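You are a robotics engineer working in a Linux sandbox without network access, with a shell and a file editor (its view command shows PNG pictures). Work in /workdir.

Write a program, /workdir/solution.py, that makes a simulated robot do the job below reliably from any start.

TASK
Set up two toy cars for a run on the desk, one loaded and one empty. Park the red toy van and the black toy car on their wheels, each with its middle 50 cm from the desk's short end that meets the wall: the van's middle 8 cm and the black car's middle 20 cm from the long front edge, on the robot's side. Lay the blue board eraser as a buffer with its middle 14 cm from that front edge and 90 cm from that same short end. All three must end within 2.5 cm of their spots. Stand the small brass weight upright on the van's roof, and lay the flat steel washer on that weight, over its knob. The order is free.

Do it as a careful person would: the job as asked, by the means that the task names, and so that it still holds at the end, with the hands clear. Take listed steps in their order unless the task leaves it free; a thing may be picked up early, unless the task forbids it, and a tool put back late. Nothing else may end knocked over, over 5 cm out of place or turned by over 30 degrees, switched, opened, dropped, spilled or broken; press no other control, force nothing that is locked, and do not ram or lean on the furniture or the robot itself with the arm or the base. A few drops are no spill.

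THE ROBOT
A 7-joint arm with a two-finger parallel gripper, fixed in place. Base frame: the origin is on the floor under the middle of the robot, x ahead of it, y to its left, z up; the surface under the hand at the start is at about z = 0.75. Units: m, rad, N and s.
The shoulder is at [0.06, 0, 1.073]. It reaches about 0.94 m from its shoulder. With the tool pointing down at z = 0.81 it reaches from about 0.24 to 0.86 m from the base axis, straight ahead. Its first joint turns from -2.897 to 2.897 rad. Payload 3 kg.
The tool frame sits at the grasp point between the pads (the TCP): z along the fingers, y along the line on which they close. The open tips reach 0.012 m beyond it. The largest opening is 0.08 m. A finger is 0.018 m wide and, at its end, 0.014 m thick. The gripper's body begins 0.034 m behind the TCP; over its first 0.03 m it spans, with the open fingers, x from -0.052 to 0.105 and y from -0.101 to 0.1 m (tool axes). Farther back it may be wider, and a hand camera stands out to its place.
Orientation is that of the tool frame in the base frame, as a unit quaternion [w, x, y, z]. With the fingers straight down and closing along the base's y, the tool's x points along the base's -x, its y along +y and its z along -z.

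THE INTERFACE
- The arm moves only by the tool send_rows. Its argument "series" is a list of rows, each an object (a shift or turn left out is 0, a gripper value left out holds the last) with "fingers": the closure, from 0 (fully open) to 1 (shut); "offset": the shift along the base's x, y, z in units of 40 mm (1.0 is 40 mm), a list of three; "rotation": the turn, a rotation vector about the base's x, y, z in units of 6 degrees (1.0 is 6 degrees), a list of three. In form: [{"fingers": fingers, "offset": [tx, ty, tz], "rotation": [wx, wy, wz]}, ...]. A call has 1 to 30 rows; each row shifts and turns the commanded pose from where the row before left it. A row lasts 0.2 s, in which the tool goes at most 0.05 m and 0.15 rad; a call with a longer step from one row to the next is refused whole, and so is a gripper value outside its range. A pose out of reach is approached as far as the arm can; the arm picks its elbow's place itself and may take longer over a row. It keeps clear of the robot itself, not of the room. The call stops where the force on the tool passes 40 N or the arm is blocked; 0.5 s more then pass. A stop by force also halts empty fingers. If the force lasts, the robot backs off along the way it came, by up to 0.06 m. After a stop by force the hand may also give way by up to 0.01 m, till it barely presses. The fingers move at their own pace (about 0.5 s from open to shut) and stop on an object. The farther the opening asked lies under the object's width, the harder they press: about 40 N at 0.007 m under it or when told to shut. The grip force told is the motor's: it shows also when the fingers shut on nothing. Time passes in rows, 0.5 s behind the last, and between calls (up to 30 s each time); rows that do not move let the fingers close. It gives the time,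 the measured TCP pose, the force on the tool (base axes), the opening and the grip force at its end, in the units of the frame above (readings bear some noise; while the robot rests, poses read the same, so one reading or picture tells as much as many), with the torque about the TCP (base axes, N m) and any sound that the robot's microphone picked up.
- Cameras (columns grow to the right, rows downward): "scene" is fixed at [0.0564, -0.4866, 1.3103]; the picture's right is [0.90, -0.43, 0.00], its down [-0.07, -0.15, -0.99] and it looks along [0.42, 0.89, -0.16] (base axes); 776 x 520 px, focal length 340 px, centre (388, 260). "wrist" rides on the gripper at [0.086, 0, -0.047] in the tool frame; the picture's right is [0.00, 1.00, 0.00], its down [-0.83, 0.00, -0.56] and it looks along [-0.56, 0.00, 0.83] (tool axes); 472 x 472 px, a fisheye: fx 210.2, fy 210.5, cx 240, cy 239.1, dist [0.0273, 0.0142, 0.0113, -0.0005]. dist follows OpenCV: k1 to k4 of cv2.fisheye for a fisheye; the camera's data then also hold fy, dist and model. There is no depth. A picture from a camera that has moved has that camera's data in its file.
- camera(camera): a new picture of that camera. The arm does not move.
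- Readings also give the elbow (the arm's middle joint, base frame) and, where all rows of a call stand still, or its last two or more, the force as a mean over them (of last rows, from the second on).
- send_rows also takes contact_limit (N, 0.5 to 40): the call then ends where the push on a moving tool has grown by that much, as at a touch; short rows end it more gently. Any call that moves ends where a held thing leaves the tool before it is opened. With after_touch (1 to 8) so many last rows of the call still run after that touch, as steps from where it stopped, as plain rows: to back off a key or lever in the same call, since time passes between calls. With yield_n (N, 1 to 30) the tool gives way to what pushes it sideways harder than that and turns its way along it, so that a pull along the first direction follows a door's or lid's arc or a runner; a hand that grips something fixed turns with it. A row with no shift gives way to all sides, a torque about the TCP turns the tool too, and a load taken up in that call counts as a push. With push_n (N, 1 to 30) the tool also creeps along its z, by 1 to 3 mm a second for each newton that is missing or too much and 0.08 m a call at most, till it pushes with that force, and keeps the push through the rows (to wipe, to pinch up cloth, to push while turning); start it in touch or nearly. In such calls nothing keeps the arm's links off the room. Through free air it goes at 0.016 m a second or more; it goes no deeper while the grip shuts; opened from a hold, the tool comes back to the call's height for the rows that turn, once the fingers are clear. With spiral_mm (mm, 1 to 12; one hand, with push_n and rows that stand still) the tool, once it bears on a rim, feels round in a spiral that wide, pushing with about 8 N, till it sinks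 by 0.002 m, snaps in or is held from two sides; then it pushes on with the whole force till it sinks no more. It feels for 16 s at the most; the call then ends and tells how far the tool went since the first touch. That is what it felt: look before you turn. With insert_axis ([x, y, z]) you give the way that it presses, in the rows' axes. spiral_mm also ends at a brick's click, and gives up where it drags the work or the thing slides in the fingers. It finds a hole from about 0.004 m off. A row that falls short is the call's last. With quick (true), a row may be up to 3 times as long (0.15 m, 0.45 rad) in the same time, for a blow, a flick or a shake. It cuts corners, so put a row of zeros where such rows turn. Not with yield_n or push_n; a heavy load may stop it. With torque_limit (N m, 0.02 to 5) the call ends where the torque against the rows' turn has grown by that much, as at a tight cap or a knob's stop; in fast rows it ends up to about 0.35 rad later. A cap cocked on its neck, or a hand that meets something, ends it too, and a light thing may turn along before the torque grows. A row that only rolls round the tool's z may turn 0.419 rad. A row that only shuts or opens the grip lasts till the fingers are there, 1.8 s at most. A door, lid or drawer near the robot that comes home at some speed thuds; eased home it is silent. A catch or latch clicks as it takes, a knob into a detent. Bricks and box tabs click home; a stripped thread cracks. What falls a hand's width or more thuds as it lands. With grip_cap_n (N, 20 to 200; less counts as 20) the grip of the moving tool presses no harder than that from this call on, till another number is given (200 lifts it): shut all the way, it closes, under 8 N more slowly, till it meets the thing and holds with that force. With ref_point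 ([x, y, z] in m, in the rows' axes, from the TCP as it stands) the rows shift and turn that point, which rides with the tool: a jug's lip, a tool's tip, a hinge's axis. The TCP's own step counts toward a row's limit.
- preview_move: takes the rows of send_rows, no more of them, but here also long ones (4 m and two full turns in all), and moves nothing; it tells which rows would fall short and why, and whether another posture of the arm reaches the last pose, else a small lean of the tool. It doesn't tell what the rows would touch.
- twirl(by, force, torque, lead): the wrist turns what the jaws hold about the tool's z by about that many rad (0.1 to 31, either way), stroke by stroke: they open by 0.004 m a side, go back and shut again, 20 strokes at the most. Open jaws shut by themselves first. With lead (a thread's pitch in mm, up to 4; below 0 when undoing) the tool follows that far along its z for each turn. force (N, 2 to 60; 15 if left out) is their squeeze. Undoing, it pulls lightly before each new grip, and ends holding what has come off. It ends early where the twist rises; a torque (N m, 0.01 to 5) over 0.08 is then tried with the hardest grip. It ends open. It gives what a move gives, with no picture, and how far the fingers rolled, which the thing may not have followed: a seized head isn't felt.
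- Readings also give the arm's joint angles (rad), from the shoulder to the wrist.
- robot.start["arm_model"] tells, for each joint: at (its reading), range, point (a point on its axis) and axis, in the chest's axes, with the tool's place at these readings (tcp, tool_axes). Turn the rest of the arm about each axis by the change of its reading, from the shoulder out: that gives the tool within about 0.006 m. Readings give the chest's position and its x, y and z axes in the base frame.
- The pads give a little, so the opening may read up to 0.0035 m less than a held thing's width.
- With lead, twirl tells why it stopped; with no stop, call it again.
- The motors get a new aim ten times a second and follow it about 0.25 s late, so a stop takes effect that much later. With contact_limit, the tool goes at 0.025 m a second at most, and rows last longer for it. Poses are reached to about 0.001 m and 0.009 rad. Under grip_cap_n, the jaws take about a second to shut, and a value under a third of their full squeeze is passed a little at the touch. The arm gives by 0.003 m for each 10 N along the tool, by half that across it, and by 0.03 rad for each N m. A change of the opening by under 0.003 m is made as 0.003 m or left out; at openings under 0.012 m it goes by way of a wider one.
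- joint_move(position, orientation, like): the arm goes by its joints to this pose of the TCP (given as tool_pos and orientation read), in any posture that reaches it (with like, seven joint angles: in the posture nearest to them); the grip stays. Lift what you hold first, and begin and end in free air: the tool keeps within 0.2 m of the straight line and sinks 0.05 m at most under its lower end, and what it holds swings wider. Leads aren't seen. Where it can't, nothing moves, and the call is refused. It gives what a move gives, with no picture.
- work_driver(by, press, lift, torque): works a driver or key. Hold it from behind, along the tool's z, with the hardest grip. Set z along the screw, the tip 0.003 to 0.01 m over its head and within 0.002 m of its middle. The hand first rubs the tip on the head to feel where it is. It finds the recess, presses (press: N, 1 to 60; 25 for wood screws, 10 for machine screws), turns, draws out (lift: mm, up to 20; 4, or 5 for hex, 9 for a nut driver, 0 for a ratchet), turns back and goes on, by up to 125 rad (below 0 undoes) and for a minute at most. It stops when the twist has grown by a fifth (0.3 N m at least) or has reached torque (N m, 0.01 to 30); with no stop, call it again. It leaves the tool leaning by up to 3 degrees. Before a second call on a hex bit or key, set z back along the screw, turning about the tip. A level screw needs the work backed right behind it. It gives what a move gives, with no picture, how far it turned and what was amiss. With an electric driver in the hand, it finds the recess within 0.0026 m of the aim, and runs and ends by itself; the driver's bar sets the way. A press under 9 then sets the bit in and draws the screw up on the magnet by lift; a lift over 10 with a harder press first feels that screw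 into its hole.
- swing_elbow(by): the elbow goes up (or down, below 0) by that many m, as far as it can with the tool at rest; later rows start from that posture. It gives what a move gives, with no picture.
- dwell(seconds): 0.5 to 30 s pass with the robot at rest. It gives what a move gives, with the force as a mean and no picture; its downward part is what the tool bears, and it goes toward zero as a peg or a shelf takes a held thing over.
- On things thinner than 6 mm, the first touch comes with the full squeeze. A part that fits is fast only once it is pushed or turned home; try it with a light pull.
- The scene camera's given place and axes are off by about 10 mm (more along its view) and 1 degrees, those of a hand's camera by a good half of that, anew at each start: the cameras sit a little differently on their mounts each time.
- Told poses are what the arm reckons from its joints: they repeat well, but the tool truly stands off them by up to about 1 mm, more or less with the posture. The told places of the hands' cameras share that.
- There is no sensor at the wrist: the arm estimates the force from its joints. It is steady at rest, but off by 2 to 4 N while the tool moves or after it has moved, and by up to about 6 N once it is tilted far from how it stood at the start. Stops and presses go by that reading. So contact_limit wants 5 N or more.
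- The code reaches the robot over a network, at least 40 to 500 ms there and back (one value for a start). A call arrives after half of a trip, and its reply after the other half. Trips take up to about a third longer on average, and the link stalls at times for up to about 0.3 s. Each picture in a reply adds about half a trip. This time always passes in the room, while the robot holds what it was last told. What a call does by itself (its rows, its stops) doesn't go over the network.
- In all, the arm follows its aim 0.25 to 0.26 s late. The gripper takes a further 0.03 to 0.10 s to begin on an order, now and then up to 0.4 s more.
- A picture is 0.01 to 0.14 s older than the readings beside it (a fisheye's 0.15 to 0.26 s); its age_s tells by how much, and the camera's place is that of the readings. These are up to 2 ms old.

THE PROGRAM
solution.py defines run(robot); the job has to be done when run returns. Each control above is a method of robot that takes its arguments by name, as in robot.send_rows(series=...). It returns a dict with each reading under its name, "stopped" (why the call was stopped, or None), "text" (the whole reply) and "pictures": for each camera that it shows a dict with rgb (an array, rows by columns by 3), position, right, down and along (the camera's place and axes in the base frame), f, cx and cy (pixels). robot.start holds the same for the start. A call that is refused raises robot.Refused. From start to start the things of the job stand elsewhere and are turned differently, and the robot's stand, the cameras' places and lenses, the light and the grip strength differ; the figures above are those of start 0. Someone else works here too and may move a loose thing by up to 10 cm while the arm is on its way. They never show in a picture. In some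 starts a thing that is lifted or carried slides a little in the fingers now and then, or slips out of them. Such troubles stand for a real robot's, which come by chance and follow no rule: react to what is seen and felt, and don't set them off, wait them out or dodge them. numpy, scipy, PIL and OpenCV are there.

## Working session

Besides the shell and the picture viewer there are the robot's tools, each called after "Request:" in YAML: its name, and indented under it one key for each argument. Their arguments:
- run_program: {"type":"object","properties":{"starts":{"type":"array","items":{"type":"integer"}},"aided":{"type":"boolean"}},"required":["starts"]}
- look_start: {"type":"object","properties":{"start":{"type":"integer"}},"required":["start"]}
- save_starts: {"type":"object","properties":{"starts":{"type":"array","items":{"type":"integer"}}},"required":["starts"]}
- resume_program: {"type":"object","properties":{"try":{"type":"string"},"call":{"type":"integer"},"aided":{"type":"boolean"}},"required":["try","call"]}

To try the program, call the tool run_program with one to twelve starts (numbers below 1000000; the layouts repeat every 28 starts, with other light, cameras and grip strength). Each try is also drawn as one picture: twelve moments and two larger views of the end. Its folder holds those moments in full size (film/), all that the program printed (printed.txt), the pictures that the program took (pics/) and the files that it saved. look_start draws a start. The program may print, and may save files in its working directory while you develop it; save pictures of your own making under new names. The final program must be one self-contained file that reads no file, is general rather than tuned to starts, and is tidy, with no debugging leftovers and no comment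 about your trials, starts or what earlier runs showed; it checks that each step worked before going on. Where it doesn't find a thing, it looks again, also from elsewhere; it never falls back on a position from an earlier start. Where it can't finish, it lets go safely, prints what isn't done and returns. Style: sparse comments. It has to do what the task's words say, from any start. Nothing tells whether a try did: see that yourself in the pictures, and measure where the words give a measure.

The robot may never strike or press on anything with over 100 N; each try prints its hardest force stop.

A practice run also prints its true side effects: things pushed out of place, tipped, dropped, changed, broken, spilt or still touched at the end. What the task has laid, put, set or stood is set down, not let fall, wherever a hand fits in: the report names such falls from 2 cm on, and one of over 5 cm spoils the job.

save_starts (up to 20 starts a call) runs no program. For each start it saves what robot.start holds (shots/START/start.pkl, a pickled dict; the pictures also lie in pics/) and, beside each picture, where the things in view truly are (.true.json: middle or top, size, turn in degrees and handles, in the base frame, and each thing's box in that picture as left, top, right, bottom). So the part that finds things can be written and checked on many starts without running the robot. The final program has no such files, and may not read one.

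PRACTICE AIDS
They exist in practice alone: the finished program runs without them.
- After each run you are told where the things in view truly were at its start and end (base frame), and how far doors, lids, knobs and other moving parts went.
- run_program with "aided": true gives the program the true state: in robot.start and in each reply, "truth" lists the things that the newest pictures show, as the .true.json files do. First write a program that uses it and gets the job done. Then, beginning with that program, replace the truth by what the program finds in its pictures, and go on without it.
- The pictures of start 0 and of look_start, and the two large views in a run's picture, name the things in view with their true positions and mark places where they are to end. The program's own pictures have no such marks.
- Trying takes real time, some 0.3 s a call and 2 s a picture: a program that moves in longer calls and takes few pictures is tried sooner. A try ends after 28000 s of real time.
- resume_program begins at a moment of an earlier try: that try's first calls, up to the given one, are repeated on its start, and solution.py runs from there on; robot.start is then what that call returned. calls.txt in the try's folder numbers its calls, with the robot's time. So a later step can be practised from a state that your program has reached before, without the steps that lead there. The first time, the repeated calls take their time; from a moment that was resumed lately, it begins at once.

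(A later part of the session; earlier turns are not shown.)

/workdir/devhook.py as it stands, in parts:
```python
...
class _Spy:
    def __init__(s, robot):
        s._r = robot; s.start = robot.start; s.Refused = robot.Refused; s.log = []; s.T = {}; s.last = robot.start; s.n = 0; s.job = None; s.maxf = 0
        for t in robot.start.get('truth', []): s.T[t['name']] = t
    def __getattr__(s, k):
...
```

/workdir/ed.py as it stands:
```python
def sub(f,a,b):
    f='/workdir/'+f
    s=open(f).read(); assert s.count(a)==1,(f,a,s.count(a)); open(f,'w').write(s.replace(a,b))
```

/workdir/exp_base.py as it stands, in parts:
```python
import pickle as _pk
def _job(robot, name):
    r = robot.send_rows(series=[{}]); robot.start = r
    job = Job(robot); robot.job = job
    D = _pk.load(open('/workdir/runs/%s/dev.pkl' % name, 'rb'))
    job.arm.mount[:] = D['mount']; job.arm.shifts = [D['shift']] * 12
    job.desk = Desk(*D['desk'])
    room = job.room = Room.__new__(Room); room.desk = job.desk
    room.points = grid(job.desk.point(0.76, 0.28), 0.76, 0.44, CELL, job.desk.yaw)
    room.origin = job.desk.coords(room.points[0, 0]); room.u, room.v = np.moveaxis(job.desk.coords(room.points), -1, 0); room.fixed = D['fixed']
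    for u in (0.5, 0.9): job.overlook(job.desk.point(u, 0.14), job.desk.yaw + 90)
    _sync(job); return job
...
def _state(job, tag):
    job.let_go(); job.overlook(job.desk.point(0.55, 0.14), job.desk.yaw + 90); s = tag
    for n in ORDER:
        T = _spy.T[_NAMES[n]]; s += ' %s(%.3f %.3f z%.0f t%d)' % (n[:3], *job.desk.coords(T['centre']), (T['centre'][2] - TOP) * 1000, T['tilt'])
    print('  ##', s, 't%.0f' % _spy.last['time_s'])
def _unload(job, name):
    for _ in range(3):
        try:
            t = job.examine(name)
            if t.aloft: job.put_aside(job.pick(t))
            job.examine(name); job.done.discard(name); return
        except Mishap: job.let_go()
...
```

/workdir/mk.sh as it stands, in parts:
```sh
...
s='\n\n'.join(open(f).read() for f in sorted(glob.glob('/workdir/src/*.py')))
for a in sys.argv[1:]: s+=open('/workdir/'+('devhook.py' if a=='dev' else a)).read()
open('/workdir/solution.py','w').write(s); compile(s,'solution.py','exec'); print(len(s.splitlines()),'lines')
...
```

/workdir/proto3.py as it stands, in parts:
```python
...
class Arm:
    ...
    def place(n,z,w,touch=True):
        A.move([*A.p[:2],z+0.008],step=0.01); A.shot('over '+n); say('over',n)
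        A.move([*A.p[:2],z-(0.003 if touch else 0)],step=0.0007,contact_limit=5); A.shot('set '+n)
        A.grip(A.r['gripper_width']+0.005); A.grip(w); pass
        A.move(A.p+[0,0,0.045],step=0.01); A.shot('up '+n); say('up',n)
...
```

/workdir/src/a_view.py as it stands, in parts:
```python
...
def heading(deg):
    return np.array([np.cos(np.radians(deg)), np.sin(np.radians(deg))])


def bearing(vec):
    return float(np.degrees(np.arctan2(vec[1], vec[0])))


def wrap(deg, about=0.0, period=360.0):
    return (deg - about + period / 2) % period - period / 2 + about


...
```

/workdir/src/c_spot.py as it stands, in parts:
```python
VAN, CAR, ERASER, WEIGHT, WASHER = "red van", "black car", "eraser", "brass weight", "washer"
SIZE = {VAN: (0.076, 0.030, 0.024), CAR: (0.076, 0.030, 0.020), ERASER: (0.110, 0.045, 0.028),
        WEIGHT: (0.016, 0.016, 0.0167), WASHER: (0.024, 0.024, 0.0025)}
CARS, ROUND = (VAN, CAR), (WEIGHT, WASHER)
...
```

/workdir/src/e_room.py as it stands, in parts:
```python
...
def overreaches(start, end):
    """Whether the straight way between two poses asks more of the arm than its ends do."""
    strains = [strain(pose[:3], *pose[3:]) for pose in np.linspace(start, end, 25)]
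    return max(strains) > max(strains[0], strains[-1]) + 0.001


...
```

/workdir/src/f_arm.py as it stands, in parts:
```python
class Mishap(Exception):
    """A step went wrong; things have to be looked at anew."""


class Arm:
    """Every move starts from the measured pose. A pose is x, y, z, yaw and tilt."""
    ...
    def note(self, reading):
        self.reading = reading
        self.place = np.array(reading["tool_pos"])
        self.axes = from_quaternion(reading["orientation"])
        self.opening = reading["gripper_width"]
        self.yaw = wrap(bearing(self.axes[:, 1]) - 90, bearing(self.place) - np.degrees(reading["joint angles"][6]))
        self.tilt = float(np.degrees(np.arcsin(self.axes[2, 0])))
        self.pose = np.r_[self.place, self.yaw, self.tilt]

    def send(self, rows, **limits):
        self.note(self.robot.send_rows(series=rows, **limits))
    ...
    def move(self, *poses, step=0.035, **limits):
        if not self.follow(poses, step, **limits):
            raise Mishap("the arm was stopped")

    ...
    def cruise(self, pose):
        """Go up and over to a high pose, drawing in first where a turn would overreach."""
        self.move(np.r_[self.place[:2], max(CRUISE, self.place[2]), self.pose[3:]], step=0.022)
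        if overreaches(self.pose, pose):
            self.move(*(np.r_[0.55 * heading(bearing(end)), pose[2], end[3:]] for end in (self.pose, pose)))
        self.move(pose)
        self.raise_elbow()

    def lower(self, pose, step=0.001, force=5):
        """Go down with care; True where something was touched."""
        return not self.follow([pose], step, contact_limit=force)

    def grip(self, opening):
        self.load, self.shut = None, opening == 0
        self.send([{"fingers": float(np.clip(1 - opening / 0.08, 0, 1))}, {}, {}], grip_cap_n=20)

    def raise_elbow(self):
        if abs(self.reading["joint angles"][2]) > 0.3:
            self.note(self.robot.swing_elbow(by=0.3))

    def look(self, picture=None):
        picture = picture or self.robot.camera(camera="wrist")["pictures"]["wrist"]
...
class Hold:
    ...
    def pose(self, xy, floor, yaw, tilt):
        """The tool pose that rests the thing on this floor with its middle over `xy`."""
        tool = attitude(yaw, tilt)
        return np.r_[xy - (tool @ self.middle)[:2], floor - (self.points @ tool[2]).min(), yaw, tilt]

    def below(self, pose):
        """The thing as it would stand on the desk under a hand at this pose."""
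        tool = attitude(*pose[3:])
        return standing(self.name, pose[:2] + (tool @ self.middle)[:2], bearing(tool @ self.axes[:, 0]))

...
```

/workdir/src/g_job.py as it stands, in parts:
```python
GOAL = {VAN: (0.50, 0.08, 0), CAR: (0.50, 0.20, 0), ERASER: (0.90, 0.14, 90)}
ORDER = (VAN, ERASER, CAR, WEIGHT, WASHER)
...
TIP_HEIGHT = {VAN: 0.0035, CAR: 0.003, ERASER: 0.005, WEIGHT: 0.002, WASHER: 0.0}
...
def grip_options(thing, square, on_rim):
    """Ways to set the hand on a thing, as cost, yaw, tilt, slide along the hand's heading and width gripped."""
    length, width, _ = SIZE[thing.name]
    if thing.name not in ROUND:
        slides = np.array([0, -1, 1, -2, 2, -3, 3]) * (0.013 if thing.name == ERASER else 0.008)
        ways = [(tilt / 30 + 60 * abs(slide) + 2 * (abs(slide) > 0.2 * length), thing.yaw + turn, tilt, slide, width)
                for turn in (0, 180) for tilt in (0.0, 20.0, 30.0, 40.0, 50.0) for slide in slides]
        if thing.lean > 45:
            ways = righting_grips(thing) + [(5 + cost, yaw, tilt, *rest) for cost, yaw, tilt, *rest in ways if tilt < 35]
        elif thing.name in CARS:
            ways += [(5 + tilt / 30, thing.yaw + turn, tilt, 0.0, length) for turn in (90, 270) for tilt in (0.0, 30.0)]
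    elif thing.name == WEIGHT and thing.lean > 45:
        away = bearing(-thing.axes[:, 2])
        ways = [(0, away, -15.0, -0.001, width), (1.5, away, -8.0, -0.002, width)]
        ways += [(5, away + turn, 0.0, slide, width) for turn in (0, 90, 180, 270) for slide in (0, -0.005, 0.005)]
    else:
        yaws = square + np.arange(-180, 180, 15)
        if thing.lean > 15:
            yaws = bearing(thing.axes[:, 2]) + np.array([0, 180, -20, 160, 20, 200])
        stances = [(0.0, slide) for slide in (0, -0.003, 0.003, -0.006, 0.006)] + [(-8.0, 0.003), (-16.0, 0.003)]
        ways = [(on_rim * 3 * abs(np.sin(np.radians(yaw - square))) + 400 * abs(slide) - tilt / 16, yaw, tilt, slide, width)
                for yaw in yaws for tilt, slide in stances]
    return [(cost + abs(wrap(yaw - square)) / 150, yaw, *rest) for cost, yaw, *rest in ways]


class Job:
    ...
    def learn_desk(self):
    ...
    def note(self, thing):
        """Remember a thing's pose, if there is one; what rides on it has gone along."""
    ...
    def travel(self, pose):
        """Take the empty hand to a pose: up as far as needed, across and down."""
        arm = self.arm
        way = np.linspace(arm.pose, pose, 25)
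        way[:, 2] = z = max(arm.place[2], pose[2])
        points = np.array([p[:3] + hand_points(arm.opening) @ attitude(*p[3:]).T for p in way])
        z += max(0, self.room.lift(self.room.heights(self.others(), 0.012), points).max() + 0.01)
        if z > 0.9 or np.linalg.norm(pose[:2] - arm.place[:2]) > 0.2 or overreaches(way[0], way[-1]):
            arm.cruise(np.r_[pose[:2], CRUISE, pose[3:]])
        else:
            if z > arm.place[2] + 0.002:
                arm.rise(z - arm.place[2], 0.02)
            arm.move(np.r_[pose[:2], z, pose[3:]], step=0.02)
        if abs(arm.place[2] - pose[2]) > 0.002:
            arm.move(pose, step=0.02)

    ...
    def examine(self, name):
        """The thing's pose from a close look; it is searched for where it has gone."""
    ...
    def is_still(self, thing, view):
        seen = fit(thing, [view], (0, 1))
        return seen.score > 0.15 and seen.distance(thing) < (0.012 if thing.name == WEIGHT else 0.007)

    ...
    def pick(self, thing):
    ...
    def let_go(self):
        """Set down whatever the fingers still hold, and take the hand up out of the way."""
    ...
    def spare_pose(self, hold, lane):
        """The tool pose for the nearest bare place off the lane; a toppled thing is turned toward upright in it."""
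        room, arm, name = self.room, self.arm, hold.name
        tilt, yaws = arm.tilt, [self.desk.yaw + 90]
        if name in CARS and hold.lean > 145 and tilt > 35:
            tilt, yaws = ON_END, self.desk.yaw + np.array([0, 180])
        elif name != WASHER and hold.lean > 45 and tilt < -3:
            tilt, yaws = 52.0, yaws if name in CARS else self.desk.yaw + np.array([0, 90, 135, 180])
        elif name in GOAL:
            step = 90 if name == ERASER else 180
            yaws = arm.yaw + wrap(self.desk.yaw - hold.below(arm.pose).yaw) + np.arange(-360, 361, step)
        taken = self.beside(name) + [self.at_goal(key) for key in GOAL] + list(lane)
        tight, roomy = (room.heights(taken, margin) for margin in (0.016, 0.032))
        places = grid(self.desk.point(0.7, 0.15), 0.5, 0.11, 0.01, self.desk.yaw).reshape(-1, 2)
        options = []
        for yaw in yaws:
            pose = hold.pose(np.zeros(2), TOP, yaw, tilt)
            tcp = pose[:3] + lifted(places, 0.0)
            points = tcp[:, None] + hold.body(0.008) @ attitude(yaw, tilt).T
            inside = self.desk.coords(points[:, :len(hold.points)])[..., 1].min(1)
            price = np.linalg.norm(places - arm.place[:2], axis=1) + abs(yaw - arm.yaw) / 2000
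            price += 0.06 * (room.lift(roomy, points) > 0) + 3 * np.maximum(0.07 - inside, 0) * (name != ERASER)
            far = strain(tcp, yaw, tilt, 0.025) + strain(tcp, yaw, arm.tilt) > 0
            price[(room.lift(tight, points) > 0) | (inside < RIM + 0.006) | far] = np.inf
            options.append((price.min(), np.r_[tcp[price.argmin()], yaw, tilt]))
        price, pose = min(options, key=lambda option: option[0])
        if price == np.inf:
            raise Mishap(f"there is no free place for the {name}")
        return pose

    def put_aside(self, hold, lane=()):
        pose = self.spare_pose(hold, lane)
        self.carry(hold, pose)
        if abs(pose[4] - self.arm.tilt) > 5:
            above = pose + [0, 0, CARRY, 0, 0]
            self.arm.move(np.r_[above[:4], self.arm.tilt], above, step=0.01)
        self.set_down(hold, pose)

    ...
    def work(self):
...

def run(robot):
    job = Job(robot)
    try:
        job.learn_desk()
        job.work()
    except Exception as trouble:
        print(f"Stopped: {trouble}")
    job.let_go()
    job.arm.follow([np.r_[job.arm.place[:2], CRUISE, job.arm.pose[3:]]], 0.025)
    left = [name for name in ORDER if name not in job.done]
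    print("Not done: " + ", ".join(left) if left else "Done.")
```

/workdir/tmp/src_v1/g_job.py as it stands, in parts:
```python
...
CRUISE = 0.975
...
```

View /workdir/tmp/w.png

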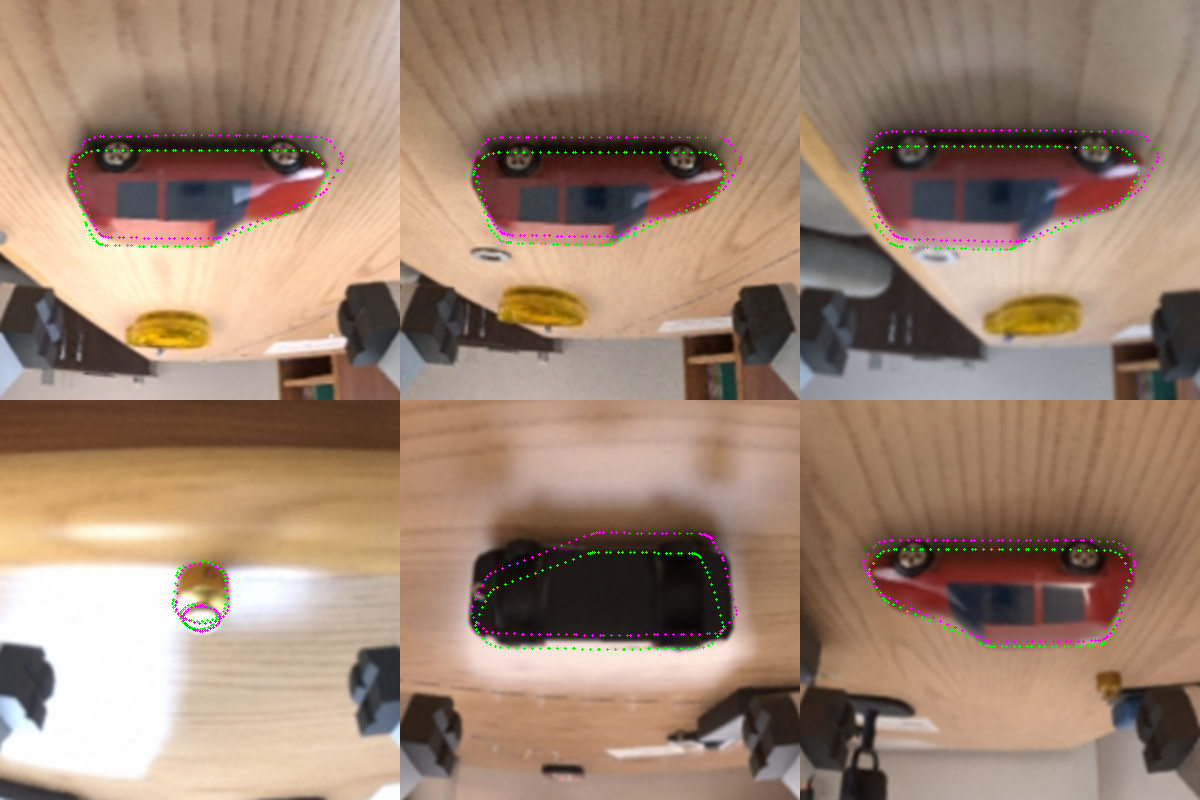

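Request:
resume_program:
  try: "037_start34242"
  call: 194

```text
start 34242: the program ran to its end; ended at 424 s after 11 calls; force stops 0; side effects: black car is still touched; picture: runs/038_start34242/film.png
truly, at the start (base frame, m): red toy van middle [0.552, 0.177, 0.764], turned 45.0 degrees; oak desk middle [0.681, 0.349, 0.375], turned 45.0 degrees; black toy car middle [0.721, 0.318, 0.762], turned -17.0 degrees; board eraser middle [0.442, 0.272, 0.764], turned 45.0 degrees; twenty gram weight middle [0.345, 0.42, 0.758], turned -140.0 degrees; washer middle [0.58, 0.057, 0.751], turned -160.0 degrees; soft measuring tape middle [0.741, -0.097, 0.757], its own corners [[0.715, -0.118, 0.751], [0.943, -0.302, 0.75], [0.956, -0.292, 0.75], [0.714, -0.118, 0.767]], 57% lying open
truly, at the end (base frame, m): red toy van middle [0.178, 0.431, 0.764], turned -45.0 degrees; oak desk middle [0.681, 0.349, 0.375], turned 45.0 degrees; black toy car middle [0.305, 0.465, 0.811], turned -46.0 degrees; board eraser middle [0.501, 0.19, 0.764], turned 45.0 degrees; twenty gram weight middle [0.345, 0.42, 0.758], turned -140.0 degrees; washer middle [0.58, 0.057, 0.751], turned -160.0 degrees; black car front right wheel middle [0.314, 0.441, 0.805], turned to 219.4 degrees (shut 0.0, open 360.0); black car front left wheel middle [0.329, 0.455, 0.805], turned to 108.8 degrees (shut 0.0, open 360.0); red van front left wheel middle [0.201, 0.422, 0.756], turned to 616.3 degrees (shut 0.0, open 360.0); red van rear left wheel middle [0.169, 0.454, 0.756], turned to 634.7 degrees (shut 0.0, open 360.0); kit leaflet middle [0.372, 0.598, 0.751], its own corners [[0.382, 0.508, 0.75], [0.46, 0.578, 0.751], [0.361, 0.688, 0.75], [0.283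, 0.618, 0.75]], 100% lying open; desk microphone middle [0.469, 0.476, 0.8], turned 45.0 degrees; microphone head middle [0.469, 0.476, 0.87], turned to -0.0 degrees (shut 0.0, open 35.0); microphone mute key middle [0.469, 0.476, 0.925], slid to -0.0 (shut 0.0, open 0.002); phone home key middle [0.362, 0.716, 0.761], slid to -0.0 (shut 0.0, open 0.002); microphone cord middle [0.546, 0.61, 0.781]
truly, parts that move: microphone mute key slides from 0 (shut) to 2 (open) mm: -0 at the start, -0 to -0 on the way, -0 at the end; microphone head turns from 0 (shut) to 35 (open) degrees: -0 at the start, -0 to -0 on the way, -0 at the end; monitor screen turns from 0 (shut) to 15 (open) degrees: -0 at the start, -0 to -0 on the way, -0 at the end; top right desk drawer slides from 0 (shut) to 400 (open) mm: 0 at the start, 0 to 0 on the way, 0 at the end; blue car rear right wheel turns from 0 (shut) to 360 (open) degrees: 2.1 at the start, 2.1 to 2.3 on the way, 2.3 at the end; blue car front right wheel turns from 0 (shut) to 360 (open) degrees: 2.1 at the start, 2.1 to 2.3 on the way, 2.3 at the end; monitor power key slides from 0 (shut) to 2 (open) mm: -0 at the start, -0 to -0 on the way, -0 at the end; middle right desk drawer slides from 0 (shut) to 400 (open) mm: 0 at the start, 0 to 0 on the way, 0 at the end
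start [ 6.30000e-01  9.10000e-02  7.64000e-01  1.33994e+02 -1.50000e-01] [2.288, -1.093, -2.105, 1.983, -1.264, 0.927, -1.447] [0.3109, -0.1791, 1.1813]
up [ 6.30000e-01  9.10000e-02  7.82000e-01  1.33994e+02 -1.50000e-01] [2.265, -1.066, -2.072, 1.998, -1.236, 0.946, -1.456] [0.3051, -0.181, 1.191]
on [  0.577   0.153   0.812 133.994  -0.15 ] [2.267, -0.988, -1.983, 2.15, -1.222, 0.948, -1.3] [0.2991, -0.1679, 1.2191]
on [  0.525   0.213   0.812 133.994  -0.15 ] [2.347, -0.951, -1.965, 2.244, -1.239, 0.916, -1.127] [0.308, -0.1431, 1.2308]
on [  0.472   0.273   0.812 133.994  -0.15 ] [2.459, -0.941, -1.946, 2.302, -1.262, 0.908, -0.951] [0.32, -0.113, 1.2351]
on [  0.419   0.334   0.813 133.993   0.24 ] [2.613, -0.946, -1.936, 2.309, -1.264, 0.923, -0.784] [0.335, -0.0712, 1.234]
on [ 3.67000e-01  3.96000e-01  8.13000e-01  1.33949e+02 -4.50000e-02] [2.789, -0.969, -1.937, 2.278, -1.271, 0.934, -0.627] [0.347, -0.023, 1.2282]
on [ 3.14000e-01  4.56000e-01  8.14000e-01  1.33994e+02 -4.50000e-02] [2.857, -1.445, -1.737, 2.194, -1.566, 1.363, -0.44] [0.3851, -0.0101, 1.099]
on [  0.306   0.466   0.814 133.994  -0.256] [2.859, -1.721, -1.635, 2.182, -1.728, 1.6, -0.438] [0.382, -0.0079, 1.0209]
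swung [  0.305   0.465   0.814 133.994  -0.256] [2.857, -1.719, -1.635, 2.183, -1.728, 1.6, -0.436] [0.382, -0.0079, 1.0209]
time_s: 423.3
tool_pos: [0.3053, 0.4652, 0.8135]
orientation: [-0.001, 0.921, -0.391, -0.002]
wrist_force: [2.2, -1.2, 0.3]
ft_torque: [0.19, 0.2, -0.03]
gripper_width: 0.0292
finger_force: 17.4
joint
swung [  0.305   0.465   0.814 133.994  -0.256] [2.857, -1.719, -1.635, 2.183, -1.728, 1.6, -0.436] [0.382, -0.0079, 1.0209]
time_s: 424.3
tool_pos: [0.3053, 0.4653, 0.8135]
orientation: [-0.001, 0.921, -0.391, -0.002]
wrist_force: [2.2, -1.2, 0.3]
ft_torque: [0.19, 0.24, -0.02]
gripper_width: 0.0292
finger_force: 17.6
join
```

```bash
cd /workdir && grep -h REACH runs/030_start33203/out.txt runs/031_start16811/out.txt | awk 'NR%4==1' ; python - <<'P'
from ed import sub
sub('src/f_arm.py','''        self.pose = np.r_[self.place, self.yaw, self.tilt]
''','''        self.pose = np.r_[self.place, self.yaw, self.tilt]
        self.wound = abs(reading["joint angles"][2])
''')
sub('src/f_arm.py','''        if overreaches(self.pose, pose):
''','''        if self.wound > WOUND:
            self.unwind()
        if overreaches(self.pose, pose):
''')
sub('src/f_arm.py','''        self.move(pose)
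        self.raise_elbow()
''','''        self.move(pose)
        if self.wound > 0.3:
            self.note(self.robot.swing_elbow(by=0.3))

    def unwind(self):
        """Bring the shoulder back from its far side, where the first joint soon runs out."""
        side = bearing(self.place)
        self.move(np.r_[0.5 * heading(side), CRUISE + 0.06, self.yaw, 0.0])
        like = [float(np.radians(side)), 0.0, 0.0, 2.3, 0.0, 0.85, float(np.radians(side - self.yaw))]
        self.note(self.robot.joint_move(position=self.reading["tool_pos"], orientation=self.reading["orientation"], like=like))
''')
sub('src/f_arm.py','''    def raise_elbow(self):
        if abs(self.reading["joint angles"][2]) > 0.3:
            self.note(self.robot.swing_elbow(by=0.3))

''','')
sub('src/f_arm.py','''class Mishap(Exception):''','''WOUND = 1.4  # angle of the third joint at which the shoulder is on its far side


class Mishap(Exception):''')
sub('src/g_job.py','''        if z > 0.9 or np.linalg.norm(pose[:2] - arm.place[:2]) > 0.2 or overreaches(way[0], way[-1]):
''','''        if z > 0.9 or np.linalg.norm(pose[:2] - arm.place[:2]) > 0.2 or overreaches(way[0], way[-1]) or arm.wound > WOUND:
''')
sub('src/g_job.py','''(0.012 if thing.name == WEIGHT else 0.007)''','''(0.012 if thing.name == WEIGHT or thing.lean > 45 else 0.007)''')
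sub('src/g_job.py','''        elif name in GOAL:
            step = 90 if name == ERASER else 180
            yaws = arm.yaw + wrap(self.desk.yaw - hold.below(arm.pose).yaw) + np.arange(-360, 361, step)
''','''        elif name in GOAL:
            # A car on its side can be rolled best with its roof toward the robot.
            axis, aim, step = (2, -90, 360) if 45 < hold.lean < 145 else (0, 0, 90 if name == ERASER else 180)
            yaws = arm.yaw + wrap(self.desk.yaw + aim - bearing(arm.axes @ hold.axes[:, axis])) + np.arange(-360, 361, step)
''')
sub('src/g_job.py','''    length, width, _ = SIZE[thing.name]
    if thing.name not in ROUND:
''','''    length, width, height = SIZE[thing.name]
    if thing.name not in ROUND:
        width = height + 0.002 if 45 < thing.lean < 145 else width
''')
sub('devhook.py','''                s.last = r
''','''                q0 = s.last['joint angles'][2]; s.last = r
                if (abs(q0) > 1.4) != (abs(r['joint angles'][2]) > 1.4): print('      WOUND#%d' % s.n, k, r['tool_pos'], r['joint angles'], [x.name for x in _tb.extract_stack() if x.name in _TR][-2:])
''')
s=open('/workdir/exp_base.py').read()
s=s[:s.index('def _job')]+'''
def run(robot):
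    r = robot.send_rows(series=[{}]); robot.start = r; arm = Arm(robot)
    def say(tag): print(tag, np.round(arm.pose, 3).tolist(), arm.reading['joint angles'], arm.reading['elbow'], arm.reading['time_s'], arm.reading['stopped'])
    say('start'); u = arm.unwind
    def un(): say('before'); u(); say('after')
    arm.unwind = un
    arm.cruise(np.r_[0.28, 0.5, CRUISE, 134, 0]); say('there')
'''
open('/workdir/exp_6.py','w').write(s)
P
./mk.sh exp_6.py
```

```text
      REACH#283 [0.3217, 0.3341, 0.7818] [-0.18, 0.56, 0.906, 2.665, -2.857, 0.75, -0.618]
      REACH#318 [0.3222, 0.3351, 0.7904] [-1.758, -0.342, 2.852, 2.637, 0.838, 0.047, -3.643]
      REACH#322 [0.3226, 0.3367, 0.7946] [-1.733, -0.335, 2.841, 2.648, 0.84, 0.014, -3.625]
      REACH#291 [0.2113, 0.6161, 0.7823] [1.21, 1.485, -0.026, 0.405, 0.387, 2.054, 0.443]
      REACH#326 [0.208, 0.6143, 0.7781] [1.18, 1.494, 0.106, 0.407, 0.271, 2.049, 0.475]
      REACH#389 [0.1952, 0.6296, 0.7824] [1.229, 1.48, 0.024, 0.405, 0.339, 2.012, 0.478]
1394 lines
```

Request:
resume_program:
  try: "037_start34242"
  call: 189

```text
start 34242: the program ran to its end; ended at 406 s after 6 calls; force stops 0; side effects: none; picture: runs/039_start34242/film.png
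truly, at the start (base frame, m): red toy van middle [0.552, 0.177, 0.764], turned 45.0 degrees; oak desk middle [0.681, 0.349, 0.375], turned 45.0 degrees; black toy car middle [0.721, 0.318, 0.762], turned -17.0 degrees; board eraser middle [0.442, 0.272, 0.764], turned 45.0 degrees; twenty gram weight middle [0.345, 0.42, 0.758], turned -140.0 degrees; washer middle [0.58, 0.057, 0.751], turned -160.0 degrees; soft measuring tape middle [0.741, -0.097, 0.757], its own corners [[0.715, -0.118, 0.751], [0.943, -0.302, 0.75], [0.956, -0.292, 0.75], [0.714, -0.118, 0.767]], 57% lying open
truly, at the end (base frame, m): red toy van middle [0.178, 0.431, 0.764], turned -45.0 degrees; oak desk middle [0.681, 0.349, 0.375], turned 45.0 degrees; twenty gram weight middle [0.345, 0.42, 0.758], turned -140.0 degrees; microphone mute key middle [0.469, 0.476, 0.925], slid to -0.0 (shut 0.0, open 0.002); microphone head middle [0.469, 0.476, 0.87], turned to -0.0 degrees (shut 0.0, open 35.0); kit leaflet middle [0.372, 0.598, 0.751], its own corners [[0.382, 0.508, 0.75], [0.46, 0.578, 0.751], [0.361, 0.688, 0.75], [0.283, 0.618, 0.75]], 100% lying open; desk microphone middle [0.469, 0.476, 0.8], turned 45.0 degrees; microphone cord middle [0.546, 0.61, 0.781]; pen middle [0.418, 0.746, 0.765], turned 48.0 degrees; mobile phone middle [0.409, 0.762, 0.755], turned 45.0 degrees; white bottle cap middle [0.583, 0.513, 0.76], turned 45.0 degrees; blue toy car middle [0.578, 0.384, 0.762], turned -56.0 degrees; open bead bag middle [0.229, 0.818, 0.759]; paper scrap middle [0.592, 0.592, 0.751], its own corners [[0.573, 0.561, 0.751], [0.627, 0.586, 0.751], [0.611, 0.623, 0.751], [0.556, 0.597, 0.75]], 100% lying open; monitor screen middle [0.586, 0.777, 1.033], turned to -0.0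 degrees (shut 0.0, open 15.0)
truly, parts that move: microphone mute key slides from 0 (shut) to 2 (open) mm: -0 at the start, -0 to -0 on the way, -0 at the end; microphone head turns from 0 (shut) to 35 (open) degrees: -0 at the start, -0 to -0 on the way, -0 at the end; monitor screen turns from 0 (shut) to 15 (open) degrees: -0 at the start, -0 to -0 on the way, -0 at the end; top right desk drawer slides from 0 (shut) to 400 (open) mm: 0 at the start, 0 to 0 on the way, 0 at the end; blue car rear right wheel turns from 0 (shut) to 360 (open) degrees: 2.1 at the start, 2.1 to 2.3 on the way, 2.3 at the end; blue car front right wheel turns from 0 (shut) to 360 (open) degrees: 2.1 at the start, 2.1 to 2.3 on the way, 2.3 at the end; monitor power key slides from 0 (shut) to 2 (open) mm: -0 at the start, -0 to -0 on the way, -0 at the end; middle right desk drawer slides from 0 (shut) to 400 (open) mm: 0 at the start, 0 to 0 on the way, 0 at the end
start [0.63, 0.091, 0.798, 133.588, 0.045] [2.253, -1.038, -2.047, 2.007, -1.208, 0.963, -1.459] [0.3009, -0.18, 1.201] 393.6 None
before [0.63, 0.091, 0.976, 133.588, 0.045] [2.054, -0.848, -1.688, 2.007, -0.927, 1.206, -1.578] [0.2459, -0.1768, 1.275] 396.4 None
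after [0.494, 0.071, 1.034, 133.844, 0.105] [0.164, -0.278, 0.0, 2.477, -0.002, 0.942, -2.169] [0.0528, -0.001, 1.4001] 401.4 None
there [0.28, 0.5, 0.976, 133.844, 0.105] [0.592, 0.133, 0.572, 2.189, -0.098, 0.843, -1.11] [0.127, 0.099, 1.3772] 406.1 None
```

```bash
cd /workdir && sed -i 's/self\.wound/self.swing/g; s/arm\.wound/arm.swing/g' src/f_arm.py src/g_job.py && python - <<'P'
s=open('exp_base.py').read()
s=s[:s.index('def _unload')]+'''
def _stage(job, name, options, lean=None):
    global grip_options
    t = job.examine(name); old = grip_options; ways = options(t)
    if not ways: return
    grip_options = lambda th, sq, rim: ways
    TIP_HEIGHT[name], keep = 0.005, TIP_HEIGHT[name]; job.is_still = lambda *a: True
    try: hold = job.pick(t)
    finally: grip_options = old; TIP_HEIGHT[name] = keep; del job.is_still
    hold.lean = 90; job.shaken.add(name); job.put_aside(hold); job.handled = None
def _tip(job, name):
    if name == CAR: job.put_aside(job.pick(job.examine(name)))
    _stage(job, name, lambda t: [(0, wrap(t.yaw + 90, job.desk.yaw + 90, 180), -25.0, 0.0, 0.076)] * (t.lean < 10))
def _roof(job, name):
    _stage(job, name, lambda t: [(0, bearing(t.axes[:2, 2]), -10.0, 0.0, 0.076)] * (100 < t.lean < 130))
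def run(robot):
    job = Job(robot); job.learn_desk()
    k = job.things[VAN].xy[1] > 0.174
    for f, *a in [(_tip, VAN), (_roof, VAN)][:1 + k] + [(_tip, CAR)]:
        try: f(job, *a)
        except Mishap as e: print('  ## mess failed', e); job.let_go()
        _state(job, 'MESS')
    job.work(); _state(job, 'END'); print('left', set(ORDER) - job.done); job.let_go()
'''
open('exp_5.py','w').write(s)
P
./mk.sh exp_5.py dev; awk 'length>130' src/*.py
```

```text
1515 lines
```

Request:
run_program:
  starts: [33203,34242,35279,36299]
  aided: true

```text
start 33203: the program ran to its end; ended at 1104 s after 514 calls; force stops 0; side effects: none; picture: runs/040_start33203/film.png
truly, at the start (base frame, m): red toy van middle [0.578, 0.172, 0.764], turned 45.0 degrees; oak desk middle [0.752, 0.349, 0.375], turned 45.0 degrees; black toy car middle [0.792, 0.318, 0.762], turned -17.0 degrees; board eraser middle [0.448, 0.317, 0.764], turned 45.0 degrees; twenty gram weight middle [0.566, 0.292, 0.758], turned 119.0 degrees; washer middle [0.544, 0.058, 0.751], turned 118.0 degrees
truly, at the end (base frame, m): red toy van middle [0.25, 0.43, 0.764], turned -46.0 degrees; oak desk middle [0.752, 0.349, 0.375], turned 45.0 degrees; black toy car middle [0.334, 0.516, 0.762], turned 135.0 degrees; board eraser middle [0.574, 0.189, 0.764], turned 45.0 degrees; twenty gram weight middle [0.242, 0.439, 0.782], turned 118.0 degrees; washer middle [0.241, 0.441, 0.785], turned 119.0 degrees; microphone head middle [0.54, 0.476, 0.87], turned to -0.0 degrees (shut 0.0, open 35.0); kit leaflet middle [0.443, 0.598, 0.751], its own corners [[0.453, 0.508, 0.75], [0.531, 0.578, 0.751], [0.432, 0.688, 0.75], [0.354, 0.618, 0.75]], 100% lying open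; desk microphone middle [0.54, 0.476, 0.8], turned 45.0 degrees; red van front left wheel middle [0.273, 0.42, 0.756], turned to 110.0 degrees (shut 0.0, open 360.0); microphone cord middle [0.617, 0.61, 0.781]; pen middle [0.489, 0.746, 0.765], turned 48.0 degrees; white bottle cap middle [0.654, 0.513, 0.76], turned 45.0 degrees; blue toy car middle [0.649, 0.384, 0.762], turned -56.0 degrees; mobile phone middle [0.48, 0.762, 0.755], turned 45.0 degrees; paper scrap middle [0.663, 0.592, 0.751], its own corners [[0.644, 0.561, 0.751], [0.698, 0.586, 0.751], [0.681, 0.622, 0.751], [0.627, 0.597, 0.75]], 100% lying open
truly, parts that move: microphone mute key slides from 0 (shut) to 2 (open) mm: -0 at the start, -0 to -0 on the way, -0 at the end; microphone head turns from 0 (shut) to 35 (open) degrees: -0 at the start, -0 to -0 on the way, -0 at the end; blue car front right wheel turns from 0 (shut) to 360 (open) degrees: 2.1 at the start, 2.1 to 5.3 on the way, 5.3 at the end; top left desk drawer slides from 0 (shut) to 400 (open) mm: 0 at the start, 0 to 0 on the way, 0 at the end; phone home key slides from 0 (shut) to 2 (open) mm: -0 at the start, -0 to -0 on the way, -0 at the end; monitor screen turns from 0 (shut) to 15 (open) degrees: -0 at the start, -0 to -0 on the way, -0 at the end; top right desk drawer slides from 0 (shut) to 400 (open) mm: 0 at the start, 0 to 0 on the way, 0 at the end; red van rear left wheel turns from 0 (shut) to 360 (open) degrees: 0 at the start, -85.9 to 5.5 on the way, -85.9 at the end
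left set() t1104 calls 514 pics 92 cpu 81

start 34242: the program ran to its end; ended at 1444 s after 1322 calls; force stops 0; side effects: red van tipped; picture: runs/040_start34242/film.png
truly, at the start (base frame, m): red toy van middle [0.552, 0.177, 0.764], turned 45.0 degrees; oak desk middle [0.681, 0.349, 0.375], turned 45.0 degrees; black toy car middle [0.721, 0.318, 0.762], turned -17.0 degrees; board eraser middle [0.442, 0.272, 0.764], turned 45.0 degrees; twenty gram weight middle [0.345, 0.42, 0.758], turned -140.0 degrees; washer middle [0.58, 0.057, 0.751], turned -160.0 degrees; soft measuring tape middle [0.741, -0.097, 0.757], its own corners [[0.715, -0.118, 0.751], [0.943, -0.302, 0.75], [0.956, -0.292, 0.75], [0.714, -0.118, 0.767]], 57% lying open
truly, at the end (base frame, m): red toy van middle [0.644, 0.107, 0.76], turned 135.0 degrees; oak desk middle [0.681, 0.349, 0.375], turned 45.0 degrees; black toy car middle [0.083, 0.544, 0.762], turned -14.0 degrees; board eraser middle [0.394, 0.373, 0.764], turned -21.0 degrees; twenty gram weight middle [0.345, 0.42, 0.758], turned -140.0 degrees; washer middle [0.58, 0.057, 0.751], turned -160.0 degrees; black car front right wheel middle [0.103, 0.528, 0.756], turned to 25.8 degrees (shut 0.0, open 360.0); black car rear right wheel middle [0.059, 0.54, 0.756], turned to -436.5 degrees (shut 0.0, open 360.0); top left desk drawer middle [0.095, 0.715, 0.614], slid to 0.0 (shut 0.0, open 0.4); kit leaflet middle [0.372, 0.598, 0.751], its own corners [[0.382, 0.508, 0.75], [0.46, 0.578, 0.751], [0.361, 0.688, 0.75], [0.283, 0.618, 0.75]], 100% lying open; open bead bag middle [0.229, 0.818, 0.759]; phone home key middle [0.362, 0.716, 0.761], slid to -0.0 (shut 0.0, open 0.002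); microphone head middle [0.469, 0.476, 0.87], turned to -0.0 degrees (shut 0.0, open 35.0); desk microphone middle [0.469, 0.476, 0.8], turned 45.0 degrees; microphone mute key middle [0.469, 0.476, 0.925], slid to -0.0 (shut 0.0, open 0.002); pen middle [0.418, 0.746, 0.765], turned 48.0 degrees
truly, parts that move: microphone mute key slides from 0 (shut) to 2 (open) mm: -0 at the start, -0 to -0 on the way, -0 at the end; microphone head turns from 0 (shut) to 35 (open) degrees: -0 at the start, -0 to -0 on the way, -0 at the end; phone home key slides from 0 (shut) to 2 (open) mm: -0 at the start, -0 to -0 on the way, -0 at the end; top left desk drawer slides from 0 (shut) to 400 (open) mm: 0 at the start, 0 to 0 on the way, 0 at the end; monitor screen turns from 0 (shut) to 15 (open) degrees: -0 at the start, -0 to -0 on the way, -0 at the end; top right desk drawer slides from 0 (shut) to 400 (open) mm: 0 at the start, 0 to 0 on the way, 0 at the end; red van rear left wheel turns from 0 (shut) to 360 (open) degrees: 0 at the start, -1 to 0 on the way, -1 at the end; monitor power key slides from 0 (shut) to 2 (open) mm: -0 at the start, -0 to -0 on the way, -0 at the end
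 car: the arm does not get there / black car: the arm does not get there / black car: the arm does not get there / black car: the arm does not get there / black car: the arm does not get there / black car: the arm does not get there / left {'washer', 'black car', 'red van', 'eraser', 'brass weight'} t1444 calls 1322 pics 281 cpu 133

start 35279: the program ran to its end; ended at 781 s after 359 calls; force stops 0; side effects: none; picture: runs/040_start35279/film.png
truly, at the start (base frame, m): red toy van middle [0.531, 0.087, 0.764], turned 45.0 degrees; oak desk middle [0.717, 0.313, 0.375], turned 45.0 degrees; black toy car middle [0.757, 0.283, 0.762], turned -17.0 degrees; board eraser middle [0.371, 0.39, 0.764], turned 45.0 degrees; twenty gram weight middle [0.466, 0.279, 0.758], turned -139.0 degrees; washer middle [0.522, 0.256, 0.751], turned 81.0 degrees; microphone mute key middle [0.504, 0.44, 0.925], slid to -0.0 (shut 0.0, open 0.002); microphone head middle [0.504, 0.44, 0.87], turned to -0.0 degrees (shut 0.0, open 35.0); kit leaflet middle [0.407, 0.563, 0.751], its own corners [[0.418, 0.473, 0.75], [0.496, 0.543, 0.751], [0.397, 0.653, 0.75], [0.319, 0.583, 0.75]], 100% lying open; desk microphone middle [0.504, 0.44, 0.8], turned 45.0 degrees
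truly, at the end (base frame, m): red toy van middle [0.216, 0.393, 0.764], turned -46.0 degrees; oak desk middle [0.717, 0.313, 0.375], turned 45.0 degrees; black toy car middle [0.3, 0.48, 0.762], turned -45.0 degrees; board eraser middle [0.541, 0.153, 0.764], turned 44.0 degrees; twenty gram weight middle [0.207, 0.4, 0.782], turned -140.0 degrees; washer middle [0.205, 0.4, 0.785], turned 81.0 degrees; microphone mute key middle [0.504, 0.44, 0.925], slid to -0.0 (shut 0.0, open 0.002); microphone head middle [0.504, 0.44, 0.87], turned to -0.0 degrees (shut 0.0, open 35.0); kit leaflet middle [0.407, 0.563, 0.751], its own corners [[0.418, 0.473, 0.75], [0.496, 0.543, 0.751], [0.397, 0.653, 0.75], [0.319, 0.583, 0.75]], 100% lying open; desk microphone middle [0.504, 0.44, 0.8], turned 45.0 degrees; phone home key middle [0.398, 0.68, 0.761], slid to -0.0 (shut 0.0, open 0.002); microphone cord middle [0.582, 0.574, 0.781]; pen middle [0.453, 0.711, 0.765], turned 48.0 degrees; white bottle cap middle [0.619, 0.477, 0.76], turned 45.0 degrees; blue toy car middle [0.614, 0.349, 0.762], turned -56.0 degrees; mobile phone middle [0.444, 0.727, 0.755], turned 45.0 degrees
truly, parts that move: microphone mute key slides from 0 (shut) to 2 (open) mm: -0 at the start, -0 to -0 on the way, -0 at the end; microphone head turns from 0 (shut) to 35 (open) degrees: -0 at the start, -0 to -0 on the way, -0 at the end; phone home key slides from 0 (shut) to 2 (open) mm: -0 at the start, -0 to -0 on the way, -0 at the end; top left desk drawer slides from 0 (shut) to 400 (open) mm: 0 at the start, 0 to 0 on the way, 0 at the end; monitor screen turns from 0 (shut) to 15 (open) degrees: -0 at the start, -0 to -0 on the way, -0 at the end; top right desk drawer slides from 0 (shut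) to 400 (open) mm: 0 at the start, 0 to 0 on the way, 0 at the end; red van front left wheel turns from 0 (shut) to 360 (open) degrees: 0 at the start, 0 to 2.5 on the way, 2 at the end; red van rear left wheel turns from 0 (shut) to 360 (open) degrees: 0 at the start, 0 to 5 on the way, 3.7 at the end
left set() t781 calls 359 pics 65 cpu 71

start 36299: the program ran to its end; ended at 859 s after 420 calls; force stops 1, the hardest at 40 N; side effects: black car tipped; pressed on pier with the arm or base; picture: runs/040_start36299/film.png
truly, at the start (base frame, m): red toy van middle [0.599, 0.153, 0.764], turned 45.0 degrees; oak desk middle [0.787, 0.384, 0.375], turned 45.0 degrees; black toy car middle [0.827, 0.353, 0.762], turned -17.0 degrees; board eraser middle [0.403, 0.379, 0.764], turned 45.0 degrees; twenty gram weight middle [0.414, 0.266, 0.758], turned -94.0 degrees; washer middle [0.637, 0.061, 0.751], turned -157.0 degrees; microphone mute key middle [0.575, 0.511, 0.925], slid to -0.0 (shut 0.0, open 0.002); microphone head middle [0.575, 0.511, 0.87], turned to -0.0 degrees (shut 0.0, open 35.0); desk microphone middle [0.575, 0.511, 0.8], turned 45.0 degrees; blue toy car middle [0.685, 0.42, 0.762], turned -56.0 degrees; portable drive middle [0.742, 0.335, 0.761], turned 124.0 degrees
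truly, at the end (base frame, m): red toy van middle [0.285, 0.466, 0.764], turned -46.0 degrees; oak desk middle [0.787, 0.384, 0.375], turned 45.0 degrees; black toy car middle [0.081, 0.667, 0.757], turned -31.0 degrees; board eraser middle [0.609, 0.225, 0.764], turned 45.0 degrees; twenty gram weight middle [0.277, 0.474, 0.782], turned -94.0 degrees; washer middle [0.276, 0.473, 0.785], turned -158.0 degrees; microphone mute key middle [0.575, 0.511, 0.925], slid to -0.0 (shut 0.0, open 0.002); microphone head middle [0.575, 0.511, 0.87], turned to -0.0 degrees (shut 0.0, open 35.0); kit leaflet middle [0.478, 0.633, 0.751], its own corners [[0.489, 0.543, 0.75], [0.567, 0.614, 0.751], [0.468, 0.724, 0.75], [0.39, 0.653, 0.75]], 100% lying open; desk microphone middle [0.575, 0.511, 0.8], turned 45.0 degrees; red van front left wheel middle [0.308, 0.456, 0.756], turned to -5.5 degrees (shut 0.0, open 360.0); microphone cord middle [0.653, 0.645, 0.781]; pen middle [0.524, 0.781, 0.765], turned 48.0 degrees; white bottle cap middle [0.69, 0.548, 0.76], turned 45.0 degrees; blue toy car middle [0.685, 0.42, 0.762], turned -56.0 degrees; mobile phone middle [0.515, 0.798, 0.755], turned 45.0 degrees
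truly, parts that move: microphone mute key slides from 0 (shut) to 2 (open) mm: -0 at the start, -0 to -0 on the way, -0 at the end; microphone head turns from 0 (shut) to 35 (open) degrees: -0 at the start, -0 to -0 on the way, -0 at the end; top left desk drawer slides from 0 (shut) to 400 (open) mm: 0 at the start, 0 to 0 on the way, 0 at the end; phone home key slides from 0 (shut) to 2 (open) mm: -0 at the start, -0 to -0 on the way, -0 at the end; monitor screen turns from 0 (shut) to 15 (open) degrees: -0 at the start, -0 to -0 on the way, -0 at the end; top right desk drawer slides from 0 (shut) to 400 (open) mm: 0 at the start, 0 to 0 on the way, 0 at the end; red van front left wheel turns from 0 (shut) to 360 (open) degrees: 0 at the start, -9.1 to 0 on the way, -5.5 at the end; red van rear left wheel turns from 0 (shut) to 360 (open) degrees: 0 at the start, -8.9 to 0 on the way, -7.1 at the end
 was stopped / black car: the arm was stopped / black car: the arm was stopped / black car: the arm was stopped / black car: the arm was stopped / black car: the arm was stopped / black car: the arm was stopped / black car: the arm was stopped / brass weight: the arm was stopped / left {'black car'} t859 calls 420 pics 71 cpu 67
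```

```bash
cd /workdir && cp good_028.py solution.py; echo == 34242; grep -v "route\|search\|release" runs/040_start34242/out.txt | cut -c1-210 | awk '/REACH/{n++; if(n>3) next} !/REACH/{n=0} {print}' | head -60
```

```text
== 34242
  #0-45 t70 p13 learn_desk  -> None |  w0.0799 
  #49-49 t106 p14 sight red van -> red van(0.5520 0.1766 0.7620 y45 l0 s0.61)[err [-0.  -0.4 -2. ] y0 tl0] |  w0.0799 
  #49-57 t120 p15 pick red van -> [0.0003 0.     0.0082] | [  0.5496   0.1786   0.7696 -44.8794 -24.5978] w0.0751 17N
  #57-60 t131 p15 carry red van -> None | [  0.6409   0.1021   0.788   44.6899 -25.0122] w0.0751 18N
      touch#62 ['set_down'] z21.8 [-0.4, -0.6, 0.2]
  #57-66 t143 p15 put_aside red van -> None |  w0.0799 
  ## MESS red(1.061 0.181 z12 t112) era(0.800 0.155 z14 t0) bla(0.964 0.385 z12 t0) bra(0.627 0.190 z8 t0) was(1.050 0.101 z1 t0) t154
  #77-84 t174 p19 sight red van -> red van(0.6448 0.1028 0.7629 y136 l114 s0.58)[err [-0.2 -2.2  0.9] y0 tl112] |  w0.0799 
  #84-93 t188 p20 pick red van -> [-0.0003 -0.      0.0021] | [  0.6441   0.1026   0.7649  46.2443 -10.1706] w0.0759 18N
  #93-95 t191 p20 carry red van -> None | [  0.6447   0.1061   0.7869  45.3617 -10.2301] w0.0759 18N
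      touch#97 ['set_down'] z14.7 [1.3, -1.8, -1.2]
  #93-101 t204 p20 put_aside red van -> None |  w0.0799 
  ## MESS red(1.059 0.182 z10 t177) era(0.800 0.155 z14 t0) bla(0.964 0.385 z12 t0) bra(0.627 0.190 z8 t0) was(1.050 0.101 z1 t0) t213
  #110-110 t221 p22 sight black car -> black car(0.7217 0.3180 0.7600 y-17 l0 s0.62)[err [ 0.7 -0.  -2. ] y-0 tl0] |  w0.0799 
  #110-117 t234 p23 pick black car -> [0.0086 0.     0.0055] | [  0.7297   0.3148   0.7654 -17.4916   0.4358] w0.0292 17N
  #117-120 t245 p23 carry black car -> None | [  0.7558   0.1051   0.7824 -45.0279   0.1678] w0.0292 17N
      touch#122 ['set_down'] z15.3 [1.6, -1.1, 0.1]
  #117-126 t258 p23 put_aside black car -> None |  w0.0799 
  #129-129 t261 p24 sight black car -> black car(0.7497 0.1132 0.7600 y-46 l0 s0.68)[err [-0.3  0.2 -2. ] y0 tl0] |  w0.0799 
  #129-137 t276 p25 pick black car -> [0.0006 0.     0.0111] | [  0.7468   0.1103   0.7703  44.09   -24.9385] w0.0751 21N
  #137-143 t308 p25 carry black car -> None | [  0.1018   0.5384   0.787   44.8914 -25.0075] w0.0751 21N
      REACH#144 [0.0997, 0.537, 0.7826] [1.566, 0.787, 0.037, 1.663, 2.826, -0.565, -2.08]
      REACH#145 [0.0993, 0.5361, 0.7825] [1.55, 0.789, 0.049, 1.658, 2.831, -0.574, -2.091]
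      REACH#148 [0.0991, 0.5336, 0.7951] [1.548, 0.752, 0.054, 1.688, 2.824, -0.574, -2.084]
  #137-149 t316 p25 put_aside black car -> None |  w0.0799 
      REACH#150 [0.0997, 0.533, 0.7994] [1.555, 0.744, 0.049, 1.695, 2.817, -0.579, -2.075]
      REACH#152 [0.0995, 0.5316, 0.8089] [1.553, 0.716, 0.052, 1.714, 2.812, -0.581, -2.07]
      REACH#153 [0.1086, 0.5288, 0.8151] [1.557, 0.696, 0.021, 1.726, 2.857, -0.579, -2.128]
  ## MESS red(1.059 0.182 z10 t177) era(0.694 0.192 z14 t0) bla(0.354 0.092 z12 t0) bra(0.627 0.190 z8 t0) was(1.050 0.101 z1 t0) t320
      REACH#155 [0.1093, 0.527, 0.8234] [1.552, 0.667, 0.024, 1.751, 2.848, -0.569, -2.128]
      REACH#156 [0.1474, 0.5056, 0.8385] [1.438, 0.602, 0.065, 1.822, 2.838, -0.572, -2.196]
      REACH#158 [0.1467, 0.5045, 0.8465] [1.45, 0.579, 0.059, 1.838, 2.826, -0.574, -2.182]
  #157-203 t358 p40 find brass weight -> None |  w0.0799 
      REACH#204 [0.3062, 0.3738, 0.9621] [0.255, 0.19, 0.817, 2.154, 2.878, -0.567, -2.941]
      REACH#205 [0.3218, 0.3605, 0.9634] [0.211, 0.18, 0.817, 2.161, 2.878, -0.567, -2.913]
      REACH#207 [0.3881, 0.3056, 0.9426] [0.272, 0.223, 0.572, 2.138, 2.852, -0.569, -2.766]
  #208-218 t374 p43 sight red van -> red van(0.6456 0.1068 0.7615 y317 l180 s0.73)[err [ 1.6 -0.2  1.5] y-178 tl177] |  w0.0799 
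      REACH#219 [0.4503, 0.2483, 0.9282] [-0.089, 0.335, 0.723, 2.077, 2.873, -0.572, -3.281]
      REACH#220 [0.4514, 0.2468, 0.9293] [-0.099, 0.337, 0.73, 2.075, 2.875, -0.576, -3.297]
      REACH#222 [0.4522, 0.2453, 0.9292] [-0.112, 0.335, 0.738, 2.077, 2.873, -0.572, -3.316]
  #218-232 pick red van(0.6456 0.1068 0.7615 y317 l180 s0.73)[err [ 1.6 -0.2  1.5] y-178 tl177] RAISED Mishap('the arm does not get there')
red van: the arm does not get there
      REACH#233 [0.5252, 0.1922, 0.8663] [0.115, 0.515, 0.487, 1.988, 2.41, -0.571, -3.634]
      REACH#235 [0.5249, 0.191, 0.8651] [0.115, 0.515, 0.487, 1.991, 2.409, -0.569, -3.634]
      REACH#236 [0.5251, 0.1911, 0.8643] [0.117, 0.517, 0.485, 1.991, 2.407, -0.567, -3.63]
  #237-243 t404 p47 sight red van -> red van(0.6460 0.1072 0.7615 y136 l180 s0.48)[err [2.  0.2 1.5] y1 tl177] |  w0.0799 
      REACH#244 [0.5247, 0.1878, 0.86] [0.084, 0.527, 0.504, 1.988, 2.421, -0.565, -3.658]
      REACH#245 [0.5234, 0.1885, 0.8605] [0.091, 0.525, 0.501, 1.99, 2.421, -0.565, -3.646]
      REACH#248 [0.5234, 0.1883, 0.8605] [0.089, 0.525, 0.501, 1.99, 2.421, -0.565, -3.646]
  #250-256 t415 p51 sight red van -> red van(0.6465 0.1079 0.7615 y136 l180 s0.45)[err [2.5 0.9 1.5] y1 tl177] |  w0.0799 
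      REACH#257 [0.5231, 0.1835, 0.8543] [0.049, 0.543, 0.531, 1.99, 2.421, -0.564, -3.662]
      REACH#258 [0.5231, 0.1835, 0.8544] [0.049, 0.543, 0.531, 1.99, 2.421, -0.564, -3.662]
      REACH#261 [0.522, 0.1838, 0.8534] [0.052, 0.541, 0.527, 1.993, 2.417, -0.56, -3.658]
  #256-265 pick red van(0.6465 0.1079 0.7615 y136 l180 s0.45)[err [2.5 0.9 1.5] y1 tl177] RAISED Mishap('the arm does not get there')
red van: the arm does not get there
      REACH#266 [0.5204, 0.1824, 0.8505] [0.042, 0.548, 0.536, 1.997, 2.416, -0.562, -3.66]
      REACH#268 [0.5203, 0.1828, 0.8494] [0.044, 0.55, 0.534, 1.997, 2.414, -0.56, -3.656]
      REACH#269 [0.5201, 0.1814, 0.8483] [0.042, 0.55, 0.532, 1.998, 2.412, -0.557, -3.656]
  #270-276 t435 p55 sight red van -> red van(0.6471 0.1066 0.7615 y133 l180 s0.42)[err [ 3.1 -0.4  1.5] y-2 tl177] |  w0.0799 
      REACH#277 [0.5193, 0.1789, 0.8456] [0.016, 0.567, 0.555, 1.991, 2.412, -0.571, -3.66]
```

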